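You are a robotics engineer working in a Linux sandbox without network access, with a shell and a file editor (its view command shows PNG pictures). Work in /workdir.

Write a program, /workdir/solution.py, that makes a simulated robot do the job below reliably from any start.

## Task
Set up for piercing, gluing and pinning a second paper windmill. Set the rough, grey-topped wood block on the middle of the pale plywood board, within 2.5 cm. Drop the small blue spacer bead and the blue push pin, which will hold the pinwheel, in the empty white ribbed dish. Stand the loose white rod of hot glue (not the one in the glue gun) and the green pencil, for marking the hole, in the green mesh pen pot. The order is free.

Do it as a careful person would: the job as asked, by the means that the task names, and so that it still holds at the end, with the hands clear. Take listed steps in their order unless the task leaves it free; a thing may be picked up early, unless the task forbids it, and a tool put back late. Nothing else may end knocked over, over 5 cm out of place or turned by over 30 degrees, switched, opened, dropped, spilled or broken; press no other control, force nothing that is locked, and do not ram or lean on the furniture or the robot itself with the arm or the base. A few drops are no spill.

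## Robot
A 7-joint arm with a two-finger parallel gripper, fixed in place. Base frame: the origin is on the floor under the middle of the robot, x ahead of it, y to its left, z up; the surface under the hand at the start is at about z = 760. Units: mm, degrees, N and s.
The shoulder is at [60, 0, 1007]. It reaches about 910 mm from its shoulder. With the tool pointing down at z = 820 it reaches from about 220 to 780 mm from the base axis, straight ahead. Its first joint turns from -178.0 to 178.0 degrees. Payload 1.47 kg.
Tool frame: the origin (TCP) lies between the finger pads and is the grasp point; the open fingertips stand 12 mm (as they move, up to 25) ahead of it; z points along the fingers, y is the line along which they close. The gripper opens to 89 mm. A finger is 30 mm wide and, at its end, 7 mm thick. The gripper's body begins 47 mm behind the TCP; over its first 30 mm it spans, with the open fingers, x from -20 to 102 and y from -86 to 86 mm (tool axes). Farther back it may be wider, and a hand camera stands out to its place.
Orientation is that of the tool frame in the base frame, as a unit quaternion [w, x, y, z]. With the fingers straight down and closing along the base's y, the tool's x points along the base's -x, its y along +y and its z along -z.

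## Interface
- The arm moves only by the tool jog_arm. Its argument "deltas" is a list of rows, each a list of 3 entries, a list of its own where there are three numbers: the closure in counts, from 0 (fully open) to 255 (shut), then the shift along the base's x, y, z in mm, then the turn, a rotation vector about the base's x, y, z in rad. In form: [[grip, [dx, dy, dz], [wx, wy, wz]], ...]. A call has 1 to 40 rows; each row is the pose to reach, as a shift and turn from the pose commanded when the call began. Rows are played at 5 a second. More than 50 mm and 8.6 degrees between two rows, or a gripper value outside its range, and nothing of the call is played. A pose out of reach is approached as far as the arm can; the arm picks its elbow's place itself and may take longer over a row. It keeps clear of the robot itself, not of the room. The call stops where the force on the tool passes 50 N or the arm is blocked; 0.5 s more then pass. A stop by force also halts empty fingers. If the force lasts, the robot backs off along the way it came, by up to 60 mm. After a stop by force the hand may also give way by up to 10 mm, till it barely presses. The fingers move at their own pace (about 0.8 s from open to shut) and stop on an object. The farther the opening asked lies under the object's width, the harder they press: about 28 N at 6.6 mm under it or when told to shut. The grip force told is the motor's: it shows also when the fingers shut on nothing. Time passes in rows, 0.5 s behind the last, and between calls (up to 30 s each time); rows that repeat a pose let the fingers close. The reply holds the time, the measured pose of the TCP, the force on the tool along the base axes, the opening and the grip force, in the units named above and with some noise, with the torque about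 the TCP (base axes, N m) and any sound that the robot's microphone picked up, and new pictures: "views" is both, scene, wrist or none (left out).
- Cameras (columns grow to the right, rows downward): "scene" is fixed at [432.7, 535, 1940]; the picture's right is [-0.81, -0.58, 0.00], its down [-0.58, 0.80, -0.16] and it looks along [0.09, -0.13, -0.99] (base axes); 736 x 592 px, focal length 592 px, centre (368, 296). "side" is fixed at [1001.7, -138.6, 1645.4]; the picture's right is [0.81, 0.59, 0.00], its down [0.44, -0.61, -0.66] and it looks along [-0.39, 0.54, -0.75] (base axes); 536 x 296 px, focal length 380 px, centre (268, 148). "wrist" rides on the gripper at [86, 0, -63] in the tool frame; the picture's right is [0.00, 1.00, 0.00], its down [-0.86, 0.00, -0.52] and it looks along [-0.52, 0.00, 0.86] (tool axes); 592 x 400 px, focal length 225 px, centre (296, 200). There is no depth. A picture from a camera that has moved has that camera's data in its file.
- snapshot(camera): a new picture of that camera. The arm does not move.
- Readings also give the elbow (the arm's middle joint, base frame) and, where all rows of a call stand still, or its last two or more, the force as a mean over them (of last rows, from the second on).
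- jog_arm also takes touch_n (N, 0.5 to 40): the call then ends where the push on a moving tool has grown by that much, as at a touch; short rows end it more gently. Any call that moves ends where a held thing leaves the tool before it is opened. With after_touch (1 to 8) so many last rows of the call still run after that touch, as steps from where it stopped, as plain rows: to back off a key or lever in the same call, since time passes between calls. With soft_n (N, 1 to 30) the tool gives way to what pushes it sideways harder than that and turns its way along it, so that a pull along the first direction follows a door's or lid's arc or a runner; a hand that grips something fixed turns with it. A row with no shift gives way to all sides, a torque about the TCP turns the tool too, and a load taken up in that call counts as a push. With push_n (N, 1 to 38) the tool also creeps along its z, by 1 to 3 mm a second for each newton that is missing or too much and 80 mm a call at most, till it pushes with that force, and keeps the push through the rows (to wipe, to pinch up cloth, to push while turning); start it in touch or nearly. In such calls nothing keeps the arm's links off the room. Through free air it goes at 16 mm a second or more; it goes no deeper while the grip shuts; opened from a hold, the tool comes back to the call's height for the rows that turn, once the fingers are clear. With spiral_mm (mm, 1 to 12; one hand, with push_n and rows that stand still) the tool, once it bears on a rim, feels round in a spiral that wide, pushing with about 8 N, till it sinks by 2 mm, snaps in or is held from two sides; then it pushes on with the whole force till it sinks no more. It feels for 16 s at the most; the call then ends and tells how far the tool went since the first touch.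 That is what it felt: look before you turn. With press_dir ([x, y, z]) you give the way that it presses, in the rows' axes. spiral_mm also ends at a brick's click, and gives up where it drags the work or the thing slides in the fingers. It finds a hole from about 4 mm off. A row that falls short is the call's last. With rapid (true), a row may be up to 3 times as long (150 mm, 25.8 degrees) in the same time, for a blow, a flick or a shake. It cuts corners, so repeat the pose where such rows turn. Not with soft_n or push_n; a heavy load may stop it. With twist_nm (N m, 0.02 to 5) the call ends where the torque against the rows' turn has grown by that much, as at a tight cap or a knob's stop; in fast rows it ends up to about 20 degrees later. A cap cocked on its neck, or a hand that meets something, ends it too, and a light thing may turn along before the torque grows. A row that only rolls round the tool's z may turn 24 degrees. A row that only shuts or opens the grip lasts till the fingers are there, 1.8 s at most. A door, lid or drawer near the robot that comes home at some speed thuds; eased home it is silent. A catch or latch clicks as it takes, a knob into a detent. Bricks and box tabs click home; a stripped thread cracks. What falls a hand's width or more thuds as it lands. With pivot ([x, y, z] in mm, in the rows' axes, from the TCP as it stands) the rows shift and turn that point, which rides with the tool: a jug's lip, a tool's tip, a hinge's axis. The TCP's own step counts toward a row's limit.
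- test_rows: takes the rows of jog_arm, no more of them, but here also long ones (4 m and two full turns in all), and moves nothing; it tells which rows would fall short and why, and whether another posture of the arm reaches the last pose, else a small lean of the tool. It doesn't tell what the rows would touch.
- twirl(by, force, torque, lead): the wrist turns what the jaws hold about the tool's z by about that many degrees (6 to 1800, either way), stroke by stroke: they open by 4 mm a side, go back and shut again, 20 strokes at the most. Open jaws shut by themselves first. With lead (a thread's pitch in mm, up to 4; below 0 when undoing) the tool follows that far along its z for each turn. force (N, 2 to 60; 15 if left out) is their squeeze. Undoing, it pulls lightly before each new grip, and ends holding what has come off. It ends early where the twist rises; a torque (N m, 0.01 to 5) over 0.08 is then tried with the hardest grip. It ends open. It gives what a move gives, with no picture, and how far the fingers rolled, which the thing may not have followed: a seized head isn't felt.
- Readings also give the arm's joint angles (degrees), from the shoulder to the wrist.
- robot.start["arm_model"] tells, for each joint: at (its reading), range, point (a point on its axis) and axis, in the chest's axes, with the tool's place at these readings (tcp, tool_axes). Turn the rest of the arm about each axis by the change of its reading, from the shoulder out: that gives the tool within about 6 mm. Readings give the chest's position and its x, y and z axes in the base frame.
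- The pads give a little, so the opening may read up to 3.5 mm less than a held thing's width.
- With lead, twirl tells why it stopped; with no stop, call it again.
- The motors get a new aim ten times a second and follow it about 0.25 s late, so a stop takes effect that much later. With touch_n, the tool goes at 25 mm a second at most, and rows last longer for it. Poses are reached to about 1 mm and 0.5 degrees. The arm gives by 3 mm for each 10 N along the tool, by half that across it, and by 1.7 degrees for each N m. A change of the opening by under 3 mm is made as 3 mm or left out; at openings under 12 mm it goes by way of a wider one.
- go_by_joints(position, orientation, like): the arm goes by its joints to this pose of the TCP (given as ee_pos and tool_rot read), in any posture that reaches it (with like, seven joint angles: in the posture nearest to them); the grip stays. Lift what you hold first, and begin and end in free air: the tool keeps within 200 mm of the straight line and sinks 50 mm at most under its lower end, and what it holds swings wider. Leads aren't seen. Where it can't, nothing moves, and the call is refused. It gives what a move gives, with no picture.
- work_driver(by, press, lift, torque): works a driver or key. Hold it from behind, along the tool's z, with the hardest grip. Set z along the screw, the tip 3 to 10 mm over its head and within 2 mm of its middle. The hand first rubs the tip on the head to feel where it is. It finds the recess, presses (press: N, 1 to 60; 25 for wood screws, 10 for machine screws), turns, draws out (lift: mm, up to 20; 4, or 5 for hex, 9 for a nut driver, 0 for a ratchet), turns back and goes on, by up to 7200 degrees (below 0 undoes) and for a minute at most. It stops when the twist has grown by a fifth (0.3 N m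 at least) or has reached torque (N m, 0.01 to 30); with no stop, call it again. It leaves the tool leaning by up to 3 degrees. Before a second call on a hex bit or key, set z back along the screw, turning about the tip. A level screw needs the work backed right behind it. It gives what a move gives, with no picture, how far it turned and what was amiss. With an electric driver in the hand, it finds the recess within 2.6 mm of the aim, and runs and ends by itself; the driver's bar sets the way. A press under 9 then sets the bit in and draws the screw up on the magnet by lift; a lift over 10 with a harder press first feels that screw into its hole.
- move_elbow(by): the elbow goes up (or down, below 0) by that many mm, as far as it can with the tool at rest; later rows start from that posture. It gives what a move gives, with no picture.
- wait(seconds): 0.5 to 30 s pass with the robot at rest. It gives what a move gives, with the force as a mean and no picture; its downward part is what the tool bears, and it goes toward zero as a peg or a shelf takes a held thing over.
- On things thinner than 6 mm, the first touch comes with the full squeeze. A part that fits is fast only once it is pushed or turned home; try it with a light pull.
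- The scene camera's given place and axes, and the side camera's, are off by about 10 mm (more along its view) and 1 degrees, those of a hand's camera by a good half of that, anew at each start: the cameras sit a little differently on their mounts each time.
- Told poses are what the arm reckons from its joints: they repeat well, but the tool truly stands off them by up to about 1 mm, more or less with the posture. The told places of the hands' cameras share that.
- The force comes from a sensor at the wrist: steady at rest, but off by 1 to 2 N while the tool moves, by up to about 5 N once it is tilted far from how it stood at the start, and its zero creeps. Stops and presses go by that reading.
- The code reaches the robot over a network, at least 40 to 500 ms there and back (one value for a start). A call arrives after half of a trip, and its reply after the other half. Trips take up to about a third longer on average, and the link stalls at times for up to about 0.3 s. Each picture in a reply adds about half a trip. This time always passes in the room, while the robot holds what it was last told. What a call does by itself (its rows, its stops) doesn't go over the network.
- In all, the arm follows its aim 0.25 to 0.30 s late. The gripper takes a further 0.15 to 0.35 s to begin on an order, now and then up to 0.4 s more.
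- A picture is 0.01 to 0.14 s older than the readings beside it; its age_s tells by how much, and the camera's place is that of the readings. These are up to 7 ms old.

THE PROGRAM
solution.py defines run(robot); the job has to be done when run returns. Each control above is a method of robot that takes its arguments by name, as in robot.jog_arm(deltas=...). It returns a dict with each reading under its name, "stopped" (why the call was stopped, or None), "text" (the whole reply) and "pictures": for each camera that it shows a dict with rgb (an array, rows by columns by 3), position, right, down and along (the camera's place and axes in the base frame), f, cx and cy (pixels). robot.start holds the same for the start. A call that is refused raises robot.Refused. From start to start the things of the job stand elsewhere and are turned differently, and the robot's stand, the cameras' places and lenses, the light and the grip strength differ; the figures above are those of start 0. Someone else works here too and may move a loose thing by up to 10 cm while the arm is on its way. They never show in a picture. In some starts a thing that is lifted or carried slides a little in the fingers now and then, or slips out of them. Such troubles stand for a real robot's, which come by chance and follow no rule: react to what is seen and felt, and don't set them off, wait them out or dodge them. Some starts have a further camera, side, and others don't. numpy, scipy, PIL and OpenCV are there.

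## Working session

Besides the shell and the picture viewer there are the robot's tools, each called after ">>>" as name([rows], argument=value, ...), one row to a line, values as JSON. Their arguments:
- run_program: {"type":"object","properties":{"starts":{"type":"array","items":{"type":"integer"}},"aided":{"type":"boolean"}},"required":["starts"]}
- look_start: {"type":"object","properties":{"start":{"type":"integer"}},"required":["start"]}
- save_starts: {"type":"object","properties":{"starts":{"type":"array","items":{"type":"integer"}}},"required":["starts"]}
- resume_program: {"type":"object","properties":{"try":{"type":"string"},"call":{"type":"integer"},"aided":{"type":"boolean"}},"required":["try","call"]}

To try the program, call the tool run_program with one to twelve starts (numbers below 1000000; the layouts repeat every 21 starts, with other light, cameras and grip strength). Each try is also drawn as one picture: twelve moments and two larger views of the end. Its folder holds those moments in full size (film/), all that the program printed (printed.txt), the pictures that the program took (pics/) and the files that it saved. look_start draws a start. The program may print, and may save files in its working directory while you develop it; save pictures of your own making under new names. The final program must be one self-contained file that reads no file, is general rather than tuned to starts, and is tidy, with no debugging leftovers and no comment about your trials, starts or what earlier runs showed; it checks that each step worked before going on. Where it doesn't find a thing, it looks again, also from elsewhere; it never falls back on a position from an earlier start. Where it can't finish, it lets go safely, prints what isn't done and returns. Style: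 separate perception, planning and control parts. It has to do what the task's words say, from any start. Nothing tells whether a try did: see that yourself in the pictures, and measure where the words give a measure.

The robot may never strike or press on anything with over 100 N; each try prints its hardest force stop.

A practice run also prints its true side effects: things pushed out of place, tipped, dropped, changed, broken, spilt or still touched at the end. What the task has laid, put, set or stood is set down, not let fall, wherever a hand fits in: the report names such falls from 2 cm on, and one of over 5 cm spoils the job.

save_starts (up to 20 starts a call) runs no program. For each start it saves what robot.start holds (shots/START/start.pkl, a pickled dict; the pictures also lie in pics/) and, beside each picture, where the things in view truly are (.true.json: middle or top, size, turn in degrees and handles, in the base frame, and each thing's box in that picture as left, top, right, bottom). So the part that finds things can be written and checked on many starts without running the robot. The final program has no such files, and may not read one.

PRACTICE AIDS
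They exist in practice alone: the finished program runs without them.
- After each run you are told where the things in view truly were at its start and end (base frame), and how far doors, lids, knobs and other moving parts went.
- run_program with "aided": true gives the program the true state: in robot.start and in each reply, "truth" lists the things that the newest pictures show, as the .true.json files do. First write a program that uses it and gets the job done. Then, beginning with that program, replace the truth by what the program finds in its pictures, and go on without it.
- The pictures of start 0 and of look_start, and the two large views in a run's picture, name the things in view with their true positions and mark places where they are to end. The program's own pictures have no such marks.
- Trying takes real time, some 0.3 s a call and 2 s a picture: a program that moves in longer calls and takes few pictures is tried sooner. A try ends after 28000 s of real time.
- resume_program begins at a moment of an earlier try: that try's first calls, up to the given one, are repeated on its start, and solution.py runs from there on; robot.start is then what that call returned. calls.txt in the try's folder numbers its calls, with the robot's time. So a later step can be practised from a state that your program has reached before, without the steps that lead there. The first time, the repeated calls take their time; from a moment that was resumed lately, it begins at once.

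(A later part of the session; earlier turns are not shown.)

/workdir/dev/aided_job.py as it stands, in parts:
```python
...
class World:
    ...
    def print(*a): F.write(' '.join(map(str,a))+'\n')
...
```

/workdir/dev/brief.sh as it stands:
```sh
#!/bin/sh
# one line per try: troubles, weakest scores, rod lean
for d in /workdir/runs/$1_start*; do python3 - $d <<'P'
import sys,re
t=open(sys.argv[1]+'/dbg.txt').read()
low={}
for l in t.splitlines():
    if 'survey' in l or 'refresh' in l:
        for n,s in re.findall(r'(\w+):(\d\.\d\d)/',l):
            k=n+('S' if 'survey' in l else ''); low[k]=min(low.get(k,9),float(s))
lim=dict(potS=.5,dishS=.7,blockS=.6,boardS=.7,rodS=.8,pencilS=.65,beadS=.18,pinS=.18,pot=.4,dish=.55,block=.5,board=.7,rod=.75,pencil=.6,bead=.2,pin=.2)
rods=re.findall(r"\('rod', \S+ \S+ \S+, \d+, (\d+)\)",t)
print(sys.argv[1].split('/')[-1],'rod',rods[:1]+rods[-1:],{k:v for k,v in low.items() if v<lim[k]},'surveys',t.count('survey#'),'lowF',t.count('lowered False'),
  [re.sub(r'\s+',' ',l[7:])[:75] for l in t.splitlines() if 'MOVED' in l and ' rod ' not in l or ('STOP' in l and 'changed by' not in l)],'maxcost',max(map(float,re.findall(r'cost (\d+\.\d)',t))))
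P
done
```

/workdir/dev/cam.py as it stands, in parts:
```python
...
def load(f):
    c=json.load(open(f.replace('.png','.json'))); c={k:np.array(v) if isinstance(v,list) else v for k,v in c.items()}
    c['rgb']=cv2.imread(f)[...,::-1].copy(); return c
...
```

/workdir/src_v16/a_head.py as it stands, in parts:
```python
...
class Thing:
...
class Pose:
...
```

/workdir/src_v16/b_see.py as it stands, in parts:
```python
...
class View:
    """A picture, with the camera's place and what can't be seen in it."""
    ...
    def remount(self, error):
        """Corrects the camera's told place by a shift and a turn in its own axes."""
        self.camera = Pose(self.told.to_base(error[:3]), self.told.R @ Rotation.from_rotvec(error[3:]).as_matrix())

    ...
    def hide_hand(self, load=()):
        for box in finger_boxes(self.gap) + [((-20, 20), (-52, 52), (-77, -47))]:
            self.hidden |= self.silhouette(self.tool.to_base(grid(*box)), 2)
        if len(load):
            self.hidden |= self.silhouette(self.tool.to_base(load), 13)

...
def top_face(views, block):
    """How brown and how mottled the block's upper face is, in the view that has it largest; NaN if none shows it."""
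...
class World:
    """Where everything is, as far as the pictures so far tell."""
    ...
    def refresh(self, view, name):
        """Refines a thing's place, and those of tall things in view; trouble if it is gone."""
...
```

>>> run_program(starts=[106,113,114,115,116,117,118,119,120,121,122,123], aided=true)

```text
start 106: the program ran to its end; ended at 273 s after 160 calls; force stops 0; side effects: none; picture: runs/027_start106/film.png
truly, at the start (base frame, mm): rough wood block middle [178.0, 663.0, 782.0], turned -45.0 degrees; plywood base board middle [404.0, 609.0, 764.0], turned -27.0 degrees; spacer bead middle [374.0, 489.0, 763.0], turned -57.0 degrees; paint dish middle [585.0, 429.0, 783.0], turned 177.0 degrees; push pin middle [430.0, 331.0, 764.0], turned -45.0 degrees; hot glue refill middle [453.0, 495.0, 763.0], turned -45.0 degrees; pen pot middle [735.0, 98.0, 809.0], turned -69.0 degrees; wooden windmill stand middle [948.0, 707.0, 782.0], turned -45.0 degrees; pencil middle [644.0, 194.0, 764.0], turned 57.0 degrees
truly, at the end (base frame, mm): rough wood block middle [403.0, 606.0, 791.0], turned -27.0 degrees; plywood base board middle [404.0, 609.0, 764.0], turned -27.0 degrees; spacer bead middle [590.0, 437.0, 771.0], turned -53.0 degrees; paint dish middle [585.0, 429.0, 783.0], turned 177.0 degrees; push pin middle [582.0, 427.0, 773.0], turned -57.0 degrees; hot glue refill middle [737.0, 110.0, 811.0], turned 161.0 degrees; pen pot middle [735.0, 98.0, 809.0], turned -69.0 degrees; wooden windmill stand middle [948.0, 707.0, 782.0], turned -45.0 degrees; pencil middle [741.0, 82.0, 836.0], turned 142.0 degrees; bradawl middle [827.0, 265.0, 769.0], turned 133.0 degrees; hot glue gun middle [968.0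, 185.0, 810.0], turned -173.0 degrees; bamboo stick middle [776.0, 397.0, 762.0], turned 42.0 degrees; bamboo stick middle [746.0, 414.0, 762.0], turned 48.0 degrees
truly, parts that move: chequered pinwheel hub turns from 0 (shut) to 360 (open) degrees: 0 at the start, 0 to 0 on the way, 0 at the end; glue gun switch slides from 0 (shut) to 8 (open) mm: 0 at the start, 0 to 0 on the way, 0 at the end; glue gun trigger slides from 0 (shut) to 12 (open) mm: -0 at the start, -0 to -0 on the way, -0 at the end
Done: block on the board, bead and pin in the dish, rod and pencil in the pot.

start 113: the program ran to its end; ended at 336 s after 191 calls; force stops 0; side effects: none; picture: runs/027_start113/film.png
truly, at the start (base frame, mm): rough wood block middle [413.0, 531.0, 782.0], turned -90.0 degrees; plywood base board middle [538.0, 179.0, 764.0], turned 159.0 degrees; spacer bead middle [428.0, 198.0, 763.0], turned -44.0 degrees; paint dish middle [508.0, -112.0, 783.0], turned -134.0 degrees; push pin middle [489.0, -20.0, 764.0], turned -90.0 degrees; hot glue refill middle [620.0, 80.0, 763.0], turned -90.0 degrees; pen pot middle [576.0, -355.0, 809.0], turned 162.0 degrees; wooden windmill stand middle [1120.0, -120.0, 782.0], turned -90.0 degrees; pencil middle [760.0, 5.0, 764.0], turned 172.0 degrees
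truly, at the end (base frame, mm): rough wood block middle [534.0, 180.0, 791.0], turned 160.0 degrees; plywood base board middle [538.0, 179.0, 764.0], turned 159.0 degrees; paint dish middle [508.0, -112.0, 783.0], turned -134.0 degrees; hot glue refill middle [566.0, -364.0, 811.0], turned -59.0 degrees; pen pot middle [576.0, -355.0, 809.0], turned 162.0 degrees; wooden windmill stand middle [1120.0, -120.0, 782.0], turned -90.0 degrees; pencil middle [582.0, -371.0, 836.0], turned -85.0 degrees; bradawl middle [722.0, -347.0, 769.0], turned 88.0 degrees; hot glue gun middle [765.0, -504.0, 810.0], turned 142.0 degrees; glue gun trigger middle [770.0, -508.0, 799.0], slid to -0.0 (shut 0.0, open 12.0); bamboo stick middle [780.0, -218.0, 762.0], turned -3.0 degrees; bamboo stick middle [770.0, -185.0, 762.0], turned 3.0 degrees
truly, parts that move: chequered pinwheel hub turns from 0 (shut) to 360 (open) degrees: 0 at the start, 0 to 0 on the way, 0 at the end; glue gun trigger slides from 0 (shut) to 12 (open) mm: -0 at the start, -0 to -0 on the way, -0 at the end; glue gun switch slides from 0 (shut) to 8 (open) mm: 0 at the start, 0 to 0 on the way, 0 at the end
pencil: it slipped out of the fingers
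Done: block on the board, bead and pin in the dish, rod and pencil in the pot.

start 114: the program ran to its end; ended at 283 s after 167 calls; force stops 0; side effects: none; picture: runs/027_start114/film.png
truly, at the start (base frame, mm): rough wood block middle [359.0, 436.0, 782.0], turned -45.0 degrees; plywood base board middle [437.0, 656.0, 764.0], turned -106.0 degrees; spacer bead middle [365.0, 353.0, 763.0], turned -138.0 degrees; paint dish middle [619.0, 465.0, 783.0], turned -130.0 degrees; hot glue refill middle [488.0, 531.0, 763.0], turned -45.0 degrees; pen pot middle [684.0, 335.0, 809.0], turned 136.0 degrees; wooden windmill stand middle [983.0, 743.0, 782.0], turned -45.0 degrees; pencil middle [566.0, 219.0, 764.0], turned -40.0 degrees
truly, at the end (base frame, mm): rough wood block middle [436.0, 654.0, 791.0], turned -120.0 degrees; plywood base board middle [437.0, 657.0, 764.0], turned -106.0 degrees; spacer bead middle [615.0, 463.0, 771.0], turned -31.0 degrees; paint dish middle [619.0, 465.0, 783.0], turned -130.0 degrees; push pin middle [632.0, 472.0, 773.0], turned -57.0 degrees; hot glue refill middle [679.0, 346.0, 811.0], turned -177.0 degrees; pen pot middle [684.0, 335.0, 809.0], turned 136.0 degrees; wooden windmill stand middle [983.0, 743.0, 782.0], turned -45.0 degrees; pencil middle [697.0, 346.0, 836.0], turned 61.0 degrees; bamboo stick middle [781.0, 449.0, 762.0], turned 48.0 degrees; bamboo stick middle [812.0, 433.0, 762.0], turned 42.0 degrees; bradawl middle [862.0, 301.0, 769.0], turned 133.0 degrees; hot glue gun middle [1004.0, 220.0, 810.0], turned -173.0 degrees; glue gun trigger middle [1010.0, 221.0, 799.0], slid to -0.0 (shut 0.0, open 12.0)
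truly, parts that move: chequered pinwheel hub turns from 0 (shut) to 360 (open) degrees: 0 at the start, 0 to 0 on the way, 0 at the end; glue gun trigger slides from 0 (shut) to 12 (open) mm: -0 at the start, -0 to -0 on the way, -0 at the end
Done: block on the board, bead and pin in the dish, rod and pencil in the pot.

start 115: the program ran to its end; ended at 248 s after 162 calls; force stops 0; side effects: none; picture: runs/027_start115/film.png
truly, at the start (base frame, mm): rough wood block middle [171.0, 741.0, 782.0], turned -45.0 degrees; plywood base board middle [452.0, 620.0, 764.0], turned 57.0 degrees; spacer bead middle [318.0, 600.0, 763.0], turned 76.0 degrees; paint dish middle [602.0, 363.0, 783.0], turned 118.0 degrees; push pin middle [430.0, 331.0, 764.0], turned -45.0 degrees; hot glue refill middle [452.0, 495.0, 763.0], turned -45.0 degrees; pen pot middle [743.0, 38.0, 809.0], turned 51.0 degrees; wooden windmill stand middle [947.0, 707.0, 782.0], turned -45.0 degrees; pencil middle [549.0, 118.0, 764.0], turned -69.0 degrees
truly, at the end (base frame, mm): rough wood block middle [453.0, 617.0, 791.0], turned -123.0 degrees; plywood base board middle [452.0, 620.0, 764.0], turned 57.0 degrees; spacer bead middle [606.0, 371.0, 771.0], turned 93.0 degrees; paint dish middle [602.0, 363.0, 783.0], turned 118.0 degrees; push pin middle [600.0, 361.0, 773.0], turned -57.0 degrees; hot glue refill middle [745.0, 50.0, 811.0], turned 161.0 degrees; pen pot middle [743.0, 38.0, 809.0], turned 51.0 degrees; wooden windmill stand middle [947.0, 707.0, 782.0], turned -45.0 degrees; pencil middle [756.0, 28.0, 836.0], turned -17.0 degrees; bradawl middle [827.0, 266.0, 769.0], turned 133.0 degrees; hot glue gun middle [968.0, 185.0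, 810.0], turned -173.0 degrees; glue gun trigger middle [975.0, 186.0, 799.0], slid to -0.0 (shut 0.0, open 12.0); bamboo stick middle [776.0, 398.0, 762.0], turned 42.0 degrees; bamboo stick middle [746.0, 414.0, 762.0], turned 48.0 degrees
truly, parts that move: chequered pinwheel hub turns from 0 (shut) to 360 (open) degrees: 0 at the start, 0 to 0 on the way, 0 at the end; glue gun switch slides from 0 (shut) to 8 (open) mm: 0 at the start, 0 to 0 on the way, 0 at the end; glue gun trigger slides from 0 (shut) to 12 (open) mm: -0 at the start, -0 to -0 on the way, -0 at the end
Done: block on the board, bead and pin in the dish, rod and pencil in the pot.

start 116: the program ran to its end; ended at 392 s after 265 calls; force stops 0; side effects: none; picture: runs/027_start116/film.png
truly, at the start (base frame, mm): rough wood block middle [118.0, 671.0, 782.0], turned -45.0 degrees; plywood base board middle [377.0, 612.0, 764.0], turned -101.0 degrees; paint dish middle [592.0, 277.0, 783.0], turned -38.0 degrees; hot glue refill middle [488.0, 531.0, 763.0], turned -45.0 degrees; pen pot middle [658.0, 113.0, 809.0], turned 17.0 degrees; wooden windmill stand middle [983.0, 743.0, 782.0], turned -45.0 degrees; pencil middle [623.0, 586.0, 764.0], turned -131.0 degrees
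truly, at the end (base frame, mm): rough wood block middle [375.0, 617.0, 791.0], turned -101.0 degrees; plywood base board middle [378.0, 613.0, 764.0], turned -101.0 degrees; spacer bead middle [598.0, 283.0, 771.0], turned -78.0 degrees; paint dish middle [592.0, 277.0, 783.0], turned -38.0 degrees; push pin middle [594.0, 277.0, 774.0], turned -55.0 degrees; hot glue refill middle [654.0, 125.0, 811.0], turned -160.0 degrees; pen pot middle [658.0, 113.0, 809.0], turned 17.0 degrees; wooden windmill stand middle [983.0, 743.0, 782.0], turned -45.0 degrees; pencil middle [673.0, 123.0, 836.0], turned 62.0 degrees; bradawl middle [862.0, 301.0, 769.0], turned 133.0 degrees; bamboo stick middle [781.0, 449.0, 762.0], turned 48.0 degrees; bamboo stick middle [812.0, 433.0, 762.0], turned 42.0 degrees; hot glue gun middle [1004.0, 220.0, 810.0], turned -173.0 degrees
truly, parts that move: glue gun trigger slides from 0 (shut) to 12 (open) mm: -0 at the start, -0 to -0 on the way, -0 at the end; chequered pinwheel hub turns from 0 (shut) to 360 (open) degrees: 0 at the start, 0 to 0 on the way, 0 at the end; glue gun switch slides from 0 (shut) to 8 (open) mm: 0 at the start, 0 to 0 on the way, 0 at the end
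block: something is in the way of the block
block: it slipped out of the fingers
block: it slipped out of the fingers
Done: block on the board, bead and pin in the dish, rod and pencil in the pot.

start 117: the program ran to its end; ended at 292 s after 190 calls; force stops 0; side effects: none; picture: runs/027_start117/film.png
truly, at the start (base frame, mm): rough wood block middle [288.0, 548.0, 782.0], turned -45.0 degrees; plywood base board middle [212.0, 414.0, 764.0], turned -67.0 degrees; spacer bead middle [344.0, 313.0, 763.0], turned -106.0 degrees; paint dish middle [561.0, 428.0, 783.0], turned 27.0 degrees; hot glue refill middle [417.0, 460.0, 763.0], turned -45.0 degrees; pen pot middle [644.0, 35.0, 809.0], turned 54.0 degrees; wooden windmill stand middle [905.0, 700.0, 782.0], turned 45.0 degrees; pencil middle [550.0, 242.0, 764.0], turned -54.0 degrees
truly, at the end (base frame, mm): rough wood block middle [216.0, 409.0, 791.0], turned -67.0 degrees; plywood base board middle [212.0, 415.0, 764.0], turned -67.0 degrees; spacer bead middle [563.0, 435.0, 771.0], turned -94.0 degrees; paint dish middle [561.0, 428.0, 783.0], turned 27.0 degrees; hot glue refill middle [638.0, 48.0, 812.0], turned -157.0 degrees; pen pot middle [644.0, 35.0, 809.0], turned 54.0 degrees; wooden windmill stand middle [905.0, 700.0, 782.0], turned 45.0 degrees; pencil middle [652.0, 49.0, 836.0], turned 68.0 degrees; bradawl middle [791.0, 230.0, 769.0], turned 133.0 degrees; hot glue gun middle [933.0, 150.0, 810.0], turned -173.0 degrees; bamboo stick middle [741.0, 362.0, 762.0], turned 42.0 degrees; bamboo stick middle [710.0, 379.0, 762.0], turned 48.0 degrees
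truly, parts that move: chequered pinwheel hub turns from 0 (shut) to 360 (open) degrees: 0 at the start, 0 to 0 on the way, 0 at the end; glue gun switch slides from 0 (shut) to 8 (open) mm: 0 at the start, 0 to 0 on the way, 0 at the end; glue gun trigger slides from 0 (shut) to 12 (open) mm: -0 at the start, -0 to -0 on the way, -0 at the end
block: it slipped out of the fingers
Done: block on the board, bead and pin in the dish, rod and pencil in the pot.

start 118: the program ran to its end; ended at 338 s after 203 calls; force stops 0; side effects: none; picture: runs/027_start118/film.png
truly, at the start (base frame, mm): rough wood block middle [287.0, 435.0, 782.0], turned -45.0 degrees; plywood base board middle [365.0, 610.0, 764.0], turned -126.0 degrees; paint dish middle [436.0, 195.0, 783.0], turned 41.0 degrees; hot glue refill middle [417.0, 460.0, 763.0], turned -45.0 degrees; pen pot middle [548.0, 82.0, 809.0], turned -53.0 degrees; wooden windmill stand middle [943.0, 723.0, 782.0], turned -144.0 degrees; pencil middle [602.0, 132.0, 764.0], turned 130.0 degrees
truly, at the end (base frame, mm): rough wood block middle [366.0, 605.0, 791.0], turned -126.0 degrees; plywood base board middle [366.0, 611.0, 764.0], turned -126.0 degrees; spacer bead middle [502.0, 276.0, 771.0], turned -18.0 degrees; paint dish middle [495.0, 271.0, 783.0], turned 45.0 degrees; push pin middle [491.0, 271.0, 773.0], turned -53.0 degrees; hot glue refill middle [536.0, 80.0, 811.0], turned -97.0 degrees; pen pot middle [548.0, 82.0, 809.0], turned -53.0 degrees; wooden windmill stand middle [943.0, 723.0, 782.0], turned -144.0 degrees; pencil middle [544.0, 66.0, 835.0], turned 56.0 degrees; bradawl middle [791.0, 230.0, 769.0], turned 133.0 degrees; bamboo stick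 middle [710.0, 379.0, 762.0], turned 48.0 degrees; bamboo stick middle [741.0, 362.0, 762.0], turned 42.0 degrees
truly, parts that move: chequered pinwheel hub turns from 0 (shut) to 360 (open) degrees: 0 at the start, 0 to 0 on the way, 0 at the end; glue gun trigger slides from 0 (shut) to 12 (open) mm: -0 at the start, -0 to -0 on the way, -0 at the end
bead: the dish is not where it was
Done: block on the board, bead and pin in the dish, rod and pencil in the pot.

start 119: the program ran to its end; ended at 704 s after 414 calls; force stops 0; side effects: none; picture: runs/027_start119/film.png
truly, at the start (base frame, mm): rough wood block middle [154.0, 614.0, 782.0], turned -45.0 degrees; plywood base board middle [219.0, 386.0, 764.0], turned 138.0 degrees; spacer bead middle [310.0, 446.0, 763.0], turned -47.0 degrees; paint dish middle [501.0, 243.0, 783.0], turned 120.0 degrees; hot glue refill middle [417.0, 460.0, 763.0], turned -45.0 degrees; pen pot middle [586.0, 80.0, 809.0], turned -51.0 degrees; wooden windmill stand middle [912.0, 672.0, 782.0], turned -45.0 degrees; pencil middle [532.0, 393.0, 764.0], turned -31.0 degrees
truly, at the end (base frame, mm): rough wood block middle [224.0, 385.0, 791.0], turned -42.0 degrees; plywood base board middle [220.0, 388.0, 764.0], turned 138.0 degrees; spacer bead middle [505.0, 251.0, 771.0], turned -57.0 degrees; paint dish middle [501.0, 243.0, 783.0], turned 120.0 degrees; push pin middle [501.0, 245.0, 774.0], turned -40.0 degrees; hot glue refill middle [577.0, 91.0, 811.0], turned -137.0 degrees; pen pot middle [586.0, 80.0, 809.0], turned -51.0 degrees; wooden windmill stand middle [912.0, 672.0, 782.0], turned -45.0 degrees; pencil middle [571.0, 77.0, 835.0], turned 2.0 degrees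; bradawl middle [791.0, 230.0, 769.0], turned 133.0 degrees; bamboo stick middle [710.0, 379.0, 762.0], turned 48.0 degrees; bamboo stick middle [741.0, 362.0, 762.0], turned 42.0 degrees; hot glue gun middle [933.0, 150.0, 810.0], turned -173.0 degrees
truly, parts that move: chequered pinwheel hub turns from 0 (shut) to 360 (open) degrees: 0 at the start, 0 to 0 on the way, 0 at the end
block: it is not seen at its place (board)
block: it is not seen at its place (board)
block: it is not seen at its place (board)
block: it is not seen at its place (board)
block: it is not seen at its place (board)
Not done: the block was not seen at its place (board).

start 120: the program ran to its end; ended at 265 s after 163 calls; force stops 0; side effects: none; picture: runs/027_start120/film.png
truly, at the start (base frame, mm): rough wood block middle [53.0, 573.0, 782.0], turned -45.0 degrees; plywood base board middle [286.0, 341.0, 764.0], turned 102.0 degrees; spacer bead middle [388.0, 267.0, 763.0], turned -37.0 degrees; paint dish middle [614.0, 351.0, 783.0], turned 117.0 degrees; push pin middle [430.0, 261.0, 764.0], turned -45.0 degrees; hot glue refill middle [452.0, 424.0, 763.0], turned -45.0 degrees; pen pot middle [645.0, 61.0, 809.0], turned 85.0 degrees; wooden windmill stand middle [947.0, 637.0, 782.0], turned -45.0 degrees; pencil middle [509.0, 297.0, 764.0], turned 114.0 degrees
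truly, at the end (base frame, mm): rough wood block middle [288.0, 339.0, 791.0], turned -78.0 degrees; plywood base board middle [286.0, 341.0, 764.0], turned 102.0 degrees; spacer bead middle [622.0, 355.0, 771.0], turned -41.0 degrees; paint dish middle [614.0, 351.0, 783.0], turned 117.0 degrees; push pin middle [613.0, 351.0, 774.0], turned -56.0 degrees; hot glue refill middle [644.0, 50.0, 810.0], turned -15.0 degrees; pen pot middle [645.0, 61.0, 809.0], turned 85.0 degrees; wooden windmill stand middle [947.0, 637.0, 782.0], turned -45.0 degrees; pencil middle [662.0, 63.0, 836.0], turned -19.0 degrees; bradawl middle [827.0, 195.0, 769.0], turned 133.0 degrees; bamboo stick middle [746.0, 343.0, 762.0], turned 48.0 degrees; bamboo stick middle [776.0, 327.0, 762.0], turned 42.0 degrees; hot glue gun middle [968.0, 114.0, 810.0], turned -173.0 degrees; glue gun trigger middle [975.0, 115.0, 799.0], slid to -0.0 (shut 0.0, open 12.0)
truly, parts that move: glue gun trigger slides from 0 (shut) to 12 (open) mm: -0 at the start, -0 to -0 on the way, -0 at the end; chequered pinwheel hub turns from 0 (shut) to 360 (open) degrees: 0 at the start, 0 to 0 on the way, 0 at the end; glue gun switch slides from 0 (shut) to 8 (open) mm: 0 at the start, 0 to 0 on the way, 0 at the end
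Done: block on the board, bead and pin in the dish, rod and pencil in the pot.

start 121: the program ran to its end; ended at 341 s after 185 calls; force stops 0; side effects: none; picture: runs/027_start121/film.png
truly, at the start (base frame, mm): rough wood block middle [52.0, 649.0, 782.0], turned -45.0 degrees; plywood base board middle [291.0, 615.0, 764.0], turned -179.0 degrees; spacer bead middle [253.0, 451.0, 763.0], turned 64.0 degrees; paint dish middle [693.0, 180.0, 783.0], turned -68.0 degrees; hot glue refill middle [453.0, 495.0, 763.0], turned -45.0 degrees; pen pot middle [761.0, 47.0, 809.0], turned -127.0 degrees; wooden windmill stand middle [937.0, 716.0, 782.0], turned -60.0 degrees; pencil middle [363.0, 348.0, 764.0], turned -114.0 degrees
truly, at the end (base frame, mm): rough wood block middle [290.0, 618.0, 791.0], turned 1.0 degrees; plywood base board middle [291.0, 615.0, 764.0], turned -179.0 degrees; spacer bead middle [699.0, 188.0, 771.0], turned 53.0 degrees; paint dish middle [693.0, 180.0, 783.0], turned -68.0 degrees; push pin middle [694.0, 181.0, 774.0], turned -56.0 degrees; hot glue refill middle [761.0, 47.0, 803.0], turned 25.0 degrees; pen pot middle [761.0, 47.0, 809.0], turned -127.0 degrees; wooden windmill stand middle [937.0, 716.0, 782.0], turned -60.0 degrees; pencil middle [769.0, 61.0, 836.0], turned 47.0 degrees; hot glue gun middle [968.0, 185.0, 810.0], turned -173.0 degrees; bradawl middle [827.0, 265.0, 769.0], turned 133.0 degrees; glue gun trigger middle [975.0, 185.0, 799.0], slid to -0.0 (shut 0.0, open 12.0); bamboo stick middle [776.0, 397.0, 762.0], turned 42.0 degrees; bamboo stick middle [746.0, 414.0, 762.0], turned 48.0 degrees
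truly, parts that move: chequered pinwheel hub turns from 0 (shut) to 360 (open) degrees: 0 at the start, 0 to 0 on the way, 0 at the end; glue gun trigger slides from 0 (shut) to 12 (open) mm: -0 at the start, -0 to -0 on the way, -0 at the end; glue gun switch slides from 0 (shut) to 8 (open) mm: 0 at the start, 0 to 0 on the way, 0 at the end
block: the block is not where it was
Done: block on the board, bead and pin in the dish, rod and pencil in the pot.

start 122: the program ran to its end; ended at 285 s after 163 calls; force stops 0; side effects: none; picture: runs/027_start122/film.png
truly, at the start (base frame, mm): rough wood block middle [375.0, 547.0, 782.0], turned -45.0 degrees; plywood base board middle [226.0, 661.0, 764.0], turned 175.0 degrees; paint dish middle [607.0, 111.0, 783.0], turned -61.0 degrees; hot glue refill middle [452.0, 495.0, 763.0], turned -45.0 degrees; pen pot middle [721.0, 41.0, 809.0], turned -68.0 degrees; wooden windmill stand middle [947.0, 707.0, 782.0], turned -45.0 degrees; pencil middle [588.0, 393.0, 764.0], turned 94.0 degrees
truly, at the end (base frame, mm): rough wood block middle [231.0, 658.0, 791.0], turned -4.0 degrees; plywood base board middle [226.0, 661.0, 764.0], turned 175.0 degrees; spacer bead middle [609.0, 121.0, 771.0], turned 116.0 degrees; paint dish middle [607.0, 111.0, 783.0], turned -61.0 degrees; push pin middle [608.0, 113.0, 774.0], turned -31.0 degrees; hot glue refill middle [722.0, 30.0, 810.0], turned 0.0 degrees; pen pot middle [720.0, 41.0, 809.0], turned -68.0 degrees; wooden windmill stand middle [947.0, 707.0, 782.0], turned -45.0 degrees; pencil middle [737.0, 41.0, 835.0], turned 158.0 degrees; bradawl middle [827.0, 266.0, 769.0], turned 133.0 degrees; hot glue gun middle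 [968.0, 185.0, 810.0], turned -173.0 degrees; glue gun trigger middle [975.0, 186.0, 799.0], slid to -0.0 (shut 0.0, open 12.0); bamboo stick middle [776.0, 398.0, 762.0], turned 42.0 degrees; bamboo stick middle [746.0, 414.0, 762.0], turned 48.0 degrees
truly, parts that move: glue gun trigger slides from 0 (shut) to 12 (open) mm: -0 at the start, -0 to -0 on the way, -0 at the end; chequered pinwheel hub turns from 0 (shut) to 360 (open) degrees: 0 at the start, 0 to 0 on the way, 0 at the end; glue gun switch slides from 0 (shut) to 8 (open) mm: 0 at the start, 0 to 0 on the way, 0 at the end
Done: block on the board, bead and pin in the dish, rod and pencil in the pot.

start 123: the program ran to its end; ended at 297 s after 157 calls; force stops 0; side effects: none; picture: runs/027_start123/film.png
truly, at the start (base frame, mm): rough wood block middle [150.0, 735.0, 782.0], turned -45.0 degrees; plywood base board middle [258.0, 503.0, 764.0], turned 64.0 degrees; paint dish middle [516.0, 194.0, 783.0], turned -60.0 degrees; hot glue refill middle [417.0, 530.0, 763.0], turned -45.0 degrees; pen pot middle [704.0, 137.0, 809.0], turned 177.0 degrees; wooden windmill stand middle [912.0, 743.0, 782.0], turned -45.0 degrees; pencil middle [520.0, 540.0, 764.0], turned -162.0 degrees
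truly, at the end (base frame, mm): rough wood block middle [258.0, 507.0, 791.0], turned -116.0 degrees; plywood base board middle [258.0, 503.0, 764.0], turned 64.0 degrees; spacer bead middle [522.0, 200.0, 771.0], turned -71.0 degrees; paint dish middle [516.0, 194.0, 783.0], turned -60.0 degrees; push pin middle [515.0, 192.0, 773.0], turned -70.0 degrees; hot glue refill middle [702.0, 148.0, 811.0], turned 179.0 degrees; pen pot middle [703.0, 137.0, 809.0], turned 177.0 degrees; wooden windmill stand middle [912.0, 743.0, 782.0], turned -45.0 degrees; pencil middle [720.0, 143.0, 836.0], turned 41.0 degrees; bradawl middle [791.0, 301.0, 769.0], turned 133.0 degrees; hot glue gun middle [933.0, 220.0, 810.0], turned -173.0 degrees; glue gun trigger middle [939.0, 221.0, 799.0], slid to -0.0 (shut 0.0, open 12.0); bamboo stick middle [741.0, 433.0, 762.0], turned 42.0 degrees; bamboo stick middle [710.0, 449.0, 762.0], turned 48.0 degrees
truly, parts that move: glue gun trigger slides from 0 (shut) to 12 (open) mm: -0 at the start, -0 to -0 on the way, -0 at the end; chequered pinwheel hub turns from 0 (shut) to 360 (open) degrees: 0 at the start, 0 to 0 on the way, 0 at the end; glue gun switch slides from 0 (shut) to 8 (open) mm: 0 at the start, 0 to 0 on the way, 0 at the end
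Done: block on the board, bead and pin in the dish, rod and pencil in the pot.
```

```bash
cd /workdir && dev/brief.sh 027; grep -v "refresh\|hover" runs/027_start119/dbg.txt | cut -c1-220 | sed -n 1,90p; cat dev/showlog.py
```

```text
027_start106 rod ['25', '25'] {} surveys 1 lowF 0 [] maxcost 4.7
027_start113 rod ['24', '24'] {} surveys 2 lowF 0 [' STOP the held thing left the tool; the commanded pose is now the measured ', ' MOVED pencil [760.0, 5.0, 764.0] [722.0, -93.0, 764.0] tilt 54'] maxcost 4.8
027_start114 rod ['25', '25'] {} surveys 1 lowF 0 [] maxcost 4.4
027_start115 rod ['25', '25'] {} surveys 1 lowF 0 [] maxcost 4.6
027_start116 rod ['24', '24'] {} surveys 4 lowF 3 [' MOVED block [373.0, 615.0, 804.0] [168.0, 623.0, 782.0] tilt 0', ' STOP the held thing left the tool; the commanded pose is now the measured ', ' MOVED block [168.0, 623.0, 782.0] [229.0, 623.0, 782.0] tilt 0', ' STOP stopped in row 6: the held thing left the tool; the commanded pose is', ' MOVED block [229.0, 623.0, 782.0] [221.0, 617.0, 782.0] tilt 0'] maxcost 4.3
027_start117 rod ['22', '22'] {} surveys 2 lowF 0 [' STOP stopped in row 6: the held thing left the tool; the commanded pose is'] maxcost 4.7
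027_start118 rod ['25', '25'] {} surveys 2 lowF 0 [' MOVED dish [436.0, 195.0, 783.0] [495.0, 271.0, 783.0] tilt 0', ' MOVED bead [431.0, 201.0, 823.0] [352.0, 236.0, 763.0] tilt 0'] maxcost 4.4
027_start119 rod ['22', '23'] {'boardS': 0.61} surveys 8 lowF 0 [] maxcost 4.6
027_start120 rod ['27', '27'] {} surveys 1 lowF 0 [] maxcost 4.4
027_start121 rod ['43', '43'] {} surveys 2 lowF 0 [' MOVED block [52.0, 649.0, 782.0] [146.0, 619.0, 782.0] tilt 0'] maxcost 4.6
027_start122 rod ['26', '26'] {} surveys 1 lowF 0 [] maxcost 4.6
027_start123 rod ['25', '25'] {} surveys 1 lowF 0 [] maxcost 4.6
  20.9 survey#4 4 pot:0.59/1.0/2 dish:0.93/1.0/3 block:0.94/1.0/5 board:0.91/1.0/2 rod:0.99/1.0/3 pencil:0.87/1.0/8 bead:0.22/1.0/2 pin:0.22/1.0 7s
  20.9 GRASP bead [312.0, 445.9, 784.8] az 63 tilt 0 gap 30.0 cost 0.2 0.5s
  48.2   STOP stopped in row 7: the force on the tool changed by as much as was aske [310.2, 448.1, 784.7]
  52.9   picked gap 11.1 z 785.1
  58.0   inhand bead [-3.2, 0.0, 0.0] tilt 1 gap 11.1
  63.0   lowered True [-0.1, 0.0, -0.2] [0.0, 0.2, 0.2] gap 11.1
  73.4 inspect#8 dish ['bead'] [(118, 1.0)]  
  73.4 GRASP pin [394.0, 291.8, 784.8] az 49 tilt 0 gap 30.0 cost 0.9 0.4s
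  90.4   STOP stopped in row 7: the force on the tool changed by as much as was aske [392.4, 293.6, 784.6]
  95.0   picked gap 8.4 z 785.0
  99.4   inhand pin [3.7, -0.7, -0.5] tilt 93 gap 8.4
 103.7   lowered True [0.3, -0.3, -0.3] [0.1, 0.2, 0.1] gap 8.4
 114.0 inspect#12 dish ['bead', 'pin'] [(210, 2.6)]  
 114.0 GRASP block [157.5, 610.9, 802.5] az 136 tilt 0 gap 76.0 cost 0.4 0.3s
 121.7 GRASP block [151.5, 615.5, 802.5] az 135 tilt 0 gap 76.0 cost 0.4 0.3s
 137.4   picked gap 48.0 z 802.5
 140.8   inhand block [-2.5, 0.6, 0.1] tilt 0 gap 48.0
 147.3   STOP stopped in row 18: the force on the tool changed by as much as was ask [221.7, 385.6, 812.2]
 148.6   lowered True [0.3, 0.1, 0.9] [0.0, 0.0, -2.0] gap 48.0
 158.8 inspect#17 board ['bead', 'pin']   [5.0, -2.0, 27.0]
 158.8 PRINT block: it is not seen at its place (board)
 170.4 survey#21 4 pot:0.59/1.0/2 dish:0.94/1.0/3 block:0.75/1.0/3 board:0.93/0.7/0 rod:0.99/1.0/3 pencil:0.87/1.0/8 7s
 183.0 inspect#22 board ['bead', 'pin']   [5.0, -2.0, 27.0]
 183.0 GRASP block [224.6, 384.5, 811.5] az 138 tilt 0 gap 76.0 cost 0.4 0.2s
 203.1   picked gap 48.0 z 811.5
 204.2   inhand block [-4.6, 0.2, 0.7] tilt 0 gap 48.0
 210.8   STOP stopped in row 18: the force on the tool changed by as much as was ask [219.5, 386.5, 812.6]
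 212.1   lowered True [0.3, 0.0, 1.2] [0.2, 0.1, -1.8] gap 48.0
 222.6 inspect#26 board ['bead', 'block', 'pin']   [4.0, -2.0, 27.0]
 222.6 GRASP rod [391.9, 433.4, 789.1] az 45 tilt 30 gap 26.0 cost 4.6 4.5s
 243.1   STOP stopped in row 7: the force on the tool changed by as much as was aske [389.9, 432.3, 789.1]
 247.7   picked gap 6.9 z 789.5
 256.2   inhand rod [-2.6, -0.8, 1.5] tilt 17 gap 6.9
 268.3   STOP stopped in row 22: the force on the tool changed by as much as was ask [588.0, 76.9, 858.4]
 269.7   lowered True [-0.2, 0.0, -5.5] [-0.2, -0.5, 0.0] gap 6.9
 281.6 inspect#30 pot ['bead', 'block', 'pin', 'rod']  [('rod', [1.2, -2.6, -0.6], 25, 22)] 
 281.6 GRASP pencil [508.6, 407.2, 789.1] az -31 tilt 30 gap 26.0 cost 2.0 2.4s
 305.1   STOP stopped in row 7: the force on the tool changed by as much as was aske [504.5, 409.2, 788.9]
 309.5   picked gap 7.5 z 789.3
 317.5   inhand pencil [-3.3, -0.1, -1.7] tilt 64 gap 7.5
 329.3   STOP stopped in row 20: the force on the tool changed by as much as was ask [578.7, 79.4, 881.4]
 330.6   lowered True [0.6, 0.3, -2.9] [-0.4, -0.3, -0.1] gap 7.5
 343.4 inspect#34 pot ['bead', 'block', 'pencil', 'pin', 'rod']  [('rod', [-2.3, 1.3, 2.4], 19, 23), ('pencil', [-15.1, -2.8, 14.9], 13, 54)] 
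 349.1 inspect#35 dish ['bead', 'block', 'pencil', 'pin', 'rod'] [(206, 2.6)]  
 353.5 inspect#36 board ['bead', 'pencil', 'pin', 'rod']   [4.0, -2.0, 27.0]
 358.2 inspect#37 pot ['bead', 'pencil', 'pin', 'rod']  [('rod', [-2.6, 1.5, 2.4], 19, 23), ('pencil', [-15.1, 0.1, 14.3], 14, 54)] 
 368.1 survey#41 4 pot:0.57/1.0/2 dish:0.95/1.0/3 block:0.75/1.0/3 board:0.88/0.7/2 2s
 374.4 inspect#42 board ['bead', 'pencil', 'pin', 'rod']   [4.0, -2.0, 27.0]
 374.4 GRASP block [224.2, 383.8, 811.5] az 139 tilt 0 gap 76.0 cost 0.4 0.3s
 394.6   picked gap 48.0 z 811.5
 395.8   inhand block [-5.6, 0.7, 0.6] tilt 0 gap 48.0
 402.6   STOP stopped in row 18: the force on the tool changed by as much as was ask [219.5, 386.5, 812.3]
 403.9   lowered True [-0.2, 0.2, 1.0] [0.3, 0.0, -1.7] gap 48.0
 415.2 inspect#46 board ['bead', 'pencil', 'pin', 'rod']   [4.0, -4.0, 27.0]
 415.2 PRINT block: it is not seen at its place (board)
 426.9 survey#50 4 pot:0.58/1.0/2 dish:0.94/1.0/3 block:0.75/1.0/2 board:0.87/0.5/3 2s
 435.0 inspect#51 board ['bead', 'block', 'pencil', 'pin', 'rod']   [4.0, -4.0, 27.0]
 438.7 inspect#52 dish ['bead', 'block', 'pencil', 'pin', 'rod'] [(214, 2.8)]  
 442.5 inspect#53 board ['bead', 'pencil', 'pin', 'rod']   [4.0, -4.0, 27.0]
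 447.2 inspect#54 pot ['bead', 'pencil', 'pin', 'rod']  [('rod', [-1.8, 0.7, 2.1], 20, 23), ('pencil', [-15.0, 0.5, 14.2], 15, 54)] 
 457.2 survey#58 4 pot:0.58/1.0/2 dish:0.94/1.0/3 block:0.76/1.0/3 board:0.89/0.5/3 2s
 463.6 inspect#59 board ['bead', 'pencil', 'pin', 'rod']   [4.0, -4.0, 27.0]
 463.6 GRASP block [224.8, 383.2, 811.5] az 138 tilt 0 gap 76.0 cost 0.4 0.3s
 483.8   picked gap 48.0 z 811.5
 485.0   inhand block [-6.1, -0.4, 0.7] tilt 0 gap 48.0
 491.6   STOP stopped in row 18: the force on the tool changed by as much as was ask [219.6, 386.5, 812.3]
 492.9   lowered True [-0.7, 0.5, 1.0] [0.2, 0.1, -1.8] gap 48.0
 503.3 inspect#63 board ['bead', 'block', 'pencil', 'pin', 'rod']   [4.0, -4.0, 27.0]
 506.9 inspect#64 dish ['bead', 'block', 'pencil', 'pin', 'rod'] [(202, 2.6)]  
 511.4 inspect#65 board ['bead', 'pencil', 'pin', 'rod']   [4.0, -4.0, 27.0]
 516.3 inspect#66 pot ['bead', 'pencil', 'pin', 'rod']  [('rod', [-2.6, 1.5, 2.4], 19, 23), ('pencil', [-16.0, 3.2, 15.1], 12, 54)] 
 526.2 survey#70 4 pot:0.57/1.0/2 dish:0.94/1.0/3 block:0.74/1.0/3 board:0.61/0.5/3 2s
 532.5 inspect#71 board ['bead', 'pencil', 'pin', 'rod']   [4.0, -4.0, 27.0]
 532.5 GRASP block [224.3, 383.2, 811.5] az 138 tilt 0 gap 76.0 cost 0.4 0.2s
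 553.2   picked gap 48.0 z 811.5
 554.4   inhand block [-5.2, 0.3, -0.4] tilt 0 gap 48.0
 561.0   STOP stopped in row 18: the force on the tool changed by as much as was ask [220.2, 386.8, 811.8]
 562.3   lowered True [0.1, 0.3, 0.5] [0.3, 0.0, -1.9] gap 48.0
 572.8 inspect#75 board ['bead', 'pencil', 'pin', 'rod']   [4.0, -4.0, 27.0]
 572.8 PRINT block: it is not seen at its place (board)
 585.1 survey#79 4 pot:0.57/1.0/2 dish:0.94/1.0/3 block:0.76/1.0/3 board:0.89/0.5/3 3s
 593.5 inspect#80 board ['bead', 'pencil', 'pin', 'rod']   [4.0, -4.0, 27.0]
 593.5 GRASP block [225.0, 383.9, 811.5] az 139 tilt 0 gap 76.0 cost 0.4 0.3s
 613.4   picked gap 48.0 z 811.5
 614.6   inhand block [-4.0, -0.2, 0.5] tilt 0 gap 48.0
 621.2   STOP stopped in row 18: the force on the tool changed by as much as was ask [220.4, 386.5, 811.9]
 622.5   lowered True [0.3, -0.4, 0.6] [0.3, 0.1, -1.7] gap 48.0
 632.8 inspect#84 board ['bead', 'pencil', 'pin', 'rod']   [4.0, -3.0, 27.0]
 632.8 PRINT block: it is not seen at its place (board)
 644.5 survey#88 4 pot:0.58/1.0/2 dish:0.94/1.0/3 block:0.75/1.0/3 board:0.89/0.5/3 3s
import pickle,sys,re,cv2,numpy as np
sys.path.insert(0,'dev'); from mont import mont
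L=pickle.load(open(sys.argv[1]+'/log.pkl','rb')); ims=[]
for k,e in enumerate(L):
    if re.search(sys.argv[2],f"#{k} {e['tag']} {e['cam']}"):
        i=e['pic']['rgb'][...,::-1].copy(); cv2.putText(i,f"{k} {e['tag']}",(3,18),0,0.7,(0,255,255),2); ims.append(i)
cv2.imwrite('view/a.png',mont(ims,int(sys.argv[3]),float(sys.argv[4])))
```

```bash
cd /workdir && cat > dev/why119.py <<'P'
import sys,pickle,numpy as np
sys.path.insert(0,'/workdir')
src='\n\n'.join(open('/workdir/src/'+f).read() for f in('a_head.py','b_see.py','c_plan.py'))
exec(src)
L=pickle.load(open(sys.argv[1]+'/log.pkl','rb'))
for k,e in enumerate(L):
    if 'inspect' not in e['tag']: continue
    T={t['name']:t for t in e['truth']}
    if 'rough wood block' not in T or 'plywood base board' not in T: continue
    r=e['reading']; w,x,y,z=r['tool_rot']
    v=View(e['pic'],Pose(np.array(r['ee_pos'],float),Rotation.from_quat([x,y,z,w]).as_matrix()),r['finger_gap']); v.remount(e['mount']); v.hide_hand()
    W=World(np.array([60,0,1007.]),None); W.things={n:Thing(**d) for n,d in pickle.loads(e['world'])['things'].items()}
    if 'block' not in W.things or np.linalg.norm(W.things['block'].xy-W.things['board'].xy)>40: continue
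    if np.linalg.norm(v.camera.p[:2]-W.things['board'].xy)>120: continue
    b=W.refresh(v,'block'); bo=W.refresh(v,'board')
    print(k,'block err',np.round(b.xy-T['rough wood block']['centre'][:2],1),round(b.score,2),'board err',np.round(bo.xy-T['plywood base board']['centre'][:2],1),round(bo.score,2),round(bo.seen,2),'dist',round(np.linalg.norm(b.xy-bo.xy),1),np.round(top_face([v],b),3))
P
python3 dev/why119.py runs/027_start119; python3 dev/showlog.py runs/027_start119 '#(15|16|17|22|26|36) ' 3 0.9
```

```text
17 block err [0.2 0.5] 0.74 board err [ 0.5 -0.3] 0.91 0.74 dist 4.9 [0.1   0.148]
22 block err [0.6 0.5] 0.76 board err [0.2 0.6] 0.9 0.74 dist 5.8 [0.1   0.153]
26 block err [ 0.9 -0.2] 0.75 board err [0.6 0.4] 0.88 0.78 dist 5.1 [0.099 0.144]
36 block err [ 0.9 -0.2] 0.74 board err [0.6 0.4] 0.91 0.78 dist 5.1 [0.1   0.158]
42 block err [ 1.2 -0.2] 0.75 board err [0.8 0.5] 0.9 0.78 dist 5.2 [0.1   0.146]
46 block err [0.1 0.3] 0.75 board err [-0.4 -0.5] 0.91 0.78 dist 5.6 [0.101 0.157]
51 block err [ 0.4 -0. ] 0.76 board err [-0.2 -0.7] 0.91 0.78 dist 5.7 [0.099 0.157]
53 block err [0.6 0.5] 0.77 board err [-0.2 -0. ] 0.9 0.78 dist 6.0 [0.1   0.146]
59 block err [0.8 0.2] 0.74 board err [ 0.3 -0.8] 0.91 0.78 dist 5.4 [0.101 0.144]
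63 block err [0.4 0.3] 0.76 board err [ 0.1 -0.1] 0.89 0.78 dist 5.6 [0.099 0.151]
65 block err [0.4 0.5] 0.76 board err [ 0.1 -0.1] 0.88 0.78 dist 5.5 [0.1   0.155]
71 block err [0.3 0.2] 0.75 board err [ 0.1 -0.3] 0.91 0.76 dist 5.5 [0.1   0.151]
75 block err [1.2 0.4] 0.75 board err [ 0.3 -0. ] 0.91 0.78 dist 6.1 [0.101 0.154]
80 block err [1.  0.9] 0.74 board err [ 0.2 -0. ] 0.89 0.78 dist 5.8 [0.102 0.154]
84 block err [0.  0.2] 0.75 board err [0.4 0.5] 0.92 0.78 dist 4.9 [0.101 0.153]
89 block err [0.1 0.2] 0.74 board err [0.4 0.2] 0.91 0.76 dist 4.8 [0.101 0.154]
93 block err [ 1.1 -0.3] 0.75 board err [ 0.8 -0.3] 0.91 0.78 dist 5.3 [0.101 0.16 ]
```

View /workdir/view/a.png

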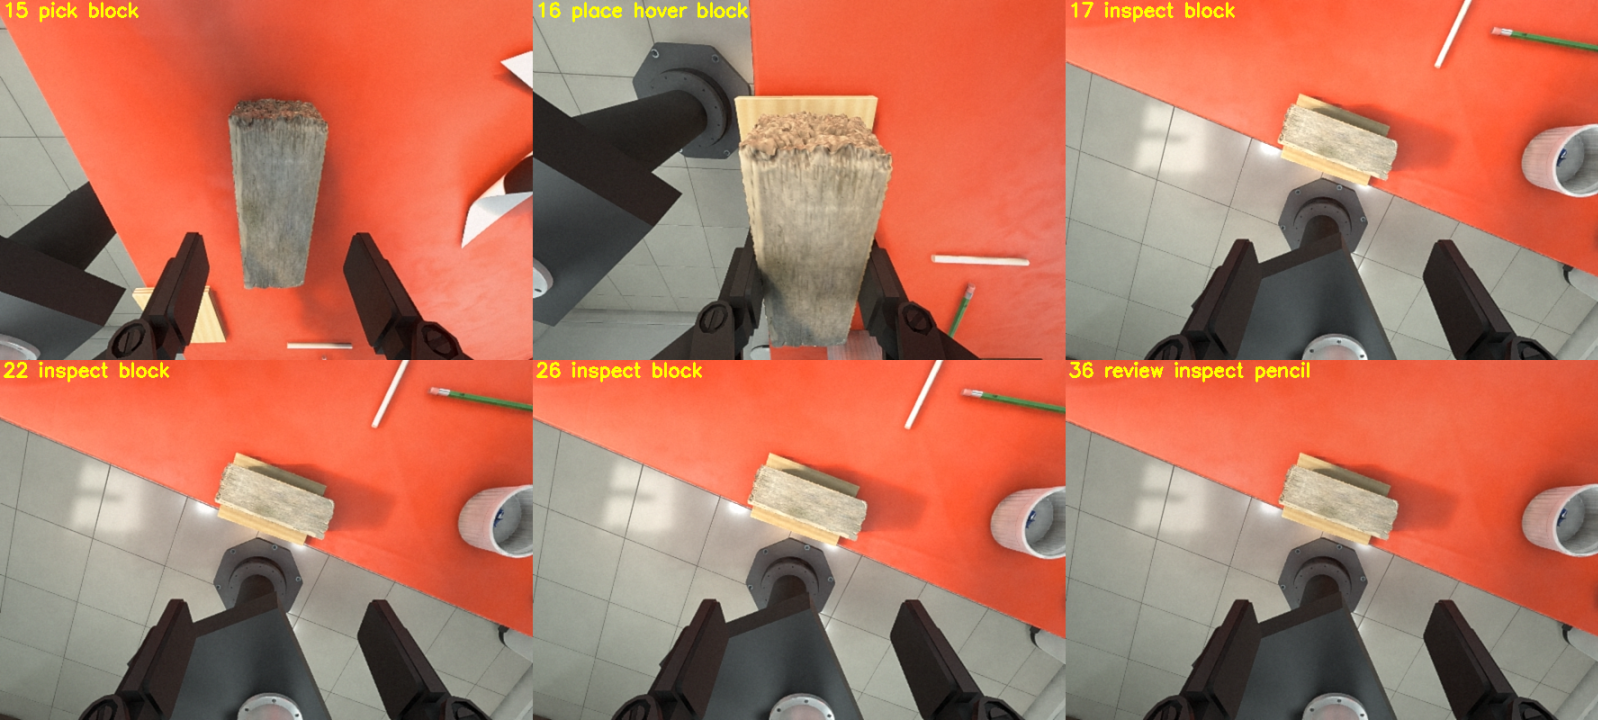

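```bash
cd /workdir && cat dev/tipped.py; cat dev/faults.py; ls runs/*/log.pkl | wc -l; grep -l "MOVED block.*tilt \(9\|8\|1[0-9][0-9]\)" runs/*/dbg.txt; nproc; free -g | head -2
```

```text
# replay every survey of the tipped-block runs
import sys; sys.path.insert(0,'dev')
from lib import *
from multiprocessing import Pool
import re
def job(f):
    L=pickle.load(open(f+'/log.pkl','rb')); w=None; out=[]
    for m in re.finditer(r'survey#(\d+) (\d+)',open(f+'/dbg.txt').read()):
        k,n=int(m[1]),int(m[2]); G=[e for e in L[:k+1] if 'sweep' in e['tag']][-n:]; views=[mkview(e,L[-1]['mount']) for e in G]
        t=[t for e in G for t in e['truth'] if 'rough' in t['name']][-1]
        if w is None: w=World(np.array([60,0,1007.]),Table(views))
        elif np.isnan(w.grey): w.grey=b.tint
        w.table=Table(views); w.things={n:x for e in G for n,x in truths(e).items() if n in HOLLOW}
        R=w.locate_block(views,None); b=R[0] if R else None
        out.append(f"{t['tilt']}:"+(f"{abs(b.roll)}/{b.score:.2f}/{np.linalg.norm(b.xy-t['centre'][:2]):.0f}/{b.tint-w.grey:+.2f}" if b else 'NONE'))
    return f,out
for f,o in Pool(2).imap(job,sorted(glob.glob('runs/023_start7[25-9]'))+['runs/019_start65']): print(f,*o[-7:])
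import os,re
m=re.search(r'start(\d+)',os.getcwd()); N=int(m.group(1)) if m else -1
dbg0=lambda *a: dbg('FAULT',*a)
PLAN={ # what goes wrong once, by start
 30:{'rod':('beside',42),'block':('shift',70)},
 31:{'rod':('beside',40),'pin':('drop',0.5),'pencil':('drop',0.7),'block':('drop',0.7)},
 32:{'rod':('drop',0.7),'pencil':('beside',40),'bead':('drop',0.9),'block':('shift',32)},
 33:{'rod':('beside',40),'pencil':('shift',35),'block':('drop',0.9),'pin':('drop',0.9)},
 34:{'rod':('drop',0.5),'pencil':('drop',0.5),'block':('shift',55)},
 35:{'rod':('drop',0.75),'pencil':('drop',0.9),'bead':('shift',100)},
}.get(N,{'block':('tip',1 if N%2 else -1)} if 72<=N<80 else {})
rng=np.random.default_rng(N+5)
old_place=Job.place
def place(self,name):
    kind,v=PLAN.pop(name,(None,0)); w=self.world; h=self.hand; g=self.grasp
    if kind: dbg0(name,kind,v)
    if kind=='shift':
        t=w.things[GOAL[name]]
        for _ in range(300):
            n=replace(t,xy=t.xy+heading(rng.uniform(0,7))[:2]*v)
            P=hull_points(n)
            if w.table.margin(P).min()>5 and np.linalg.norm(n.xy-[60,0])<700 and all(thing_distance(o,P).min()>10 for q,o in w.things.items() if q!=n.name): break
        w.things[n.name]=n
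    if kind=='drop':
        mv=self.planner.release(name,g); path=[h.pose]+self.planner.route(h.pose,mv.hover,h.gap,g)+[mv.hover]
        d=np.cumsum([0]+[np.linalg.norm((b.p-a.p)[:2])+1e-3 for a,b in zip(path,path[1:])]); want=v*d[-1]
        for k in range(1,len(path)):
            if d[k]<=want+1e-6: h.hop(path[k]); continue
            q=path[k-1].q+(path[k].q-path[k-1].q)*(want-d[k-1])/(d[k]-d[k-1]); p,R,_,_=self.arm.forward(q[None]); h.hop(Pose(p[0],R[0],q)); break
        h.set_gap(h.gap+14); self.hand.robot.wait(seconds=1.0); h.set_gap(0); raise Trouble('(fault) dropped')
    if kind=='tip':
        self.grasp=replace(g,roll=0); self.lay_down(); h.holding=None; self.let_go(); self.survey(['block','board'])
        w.things['block']=replace(w.things['block'],roll=v); self.pick('block',[]); self.let_go(); w.roll_axis=heading(rng.uniform(0,7))
        raise Trouble('(fault) tipped')
    if kind=='beside':
        pot=w.things['pot']; ms=[]
        for a in range(0,360,15):
            for turn in range(0,360,20):
                R=turn_about_z(np.radians(turn))@g.pose.R; P=g.load@R.T; c=pot.xy+heading(np.radians(a))[:2]*(v+30)
                p=np.append(c-P[:,:2].mean(0),g.pose.p[2]); pose=Pose(p,R); dd=thing_distance(pot,pose.to_base(g.load)).min()
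                if 6<dd<v-22 and w.table.margin(pose.to_base(g.load)).min()>20: ms.append(Move(pose,pose.shifted(UP*120),g.gap,rng.uniform(0,3),g.tilt,g.load))
        mv=next(self.planner.ranked(ms,Room(w),3.0)); self.travel(mv.hover,g); h.feel(mv.pose.shifted(UP*1),5.0); h.set_gap(16); h.retreat(40,60)
        raise Trouble('(fault) laid beside the pot')
    old_place(self,name)
Job.place=place
143
runs/019_start65/dbg.txt
runs/023_start72/dbg.txt
runs/023_start75/dbg.txt
runs/023_start76/dbg.txt
runs/023_start77/dbg.txt
runs/023_start78/dbg.txt
runs/023_start79/dbg.txt
2
               total        used        free      shared  buff/cache   available
Mem:               3           0           3           0           0           3
```

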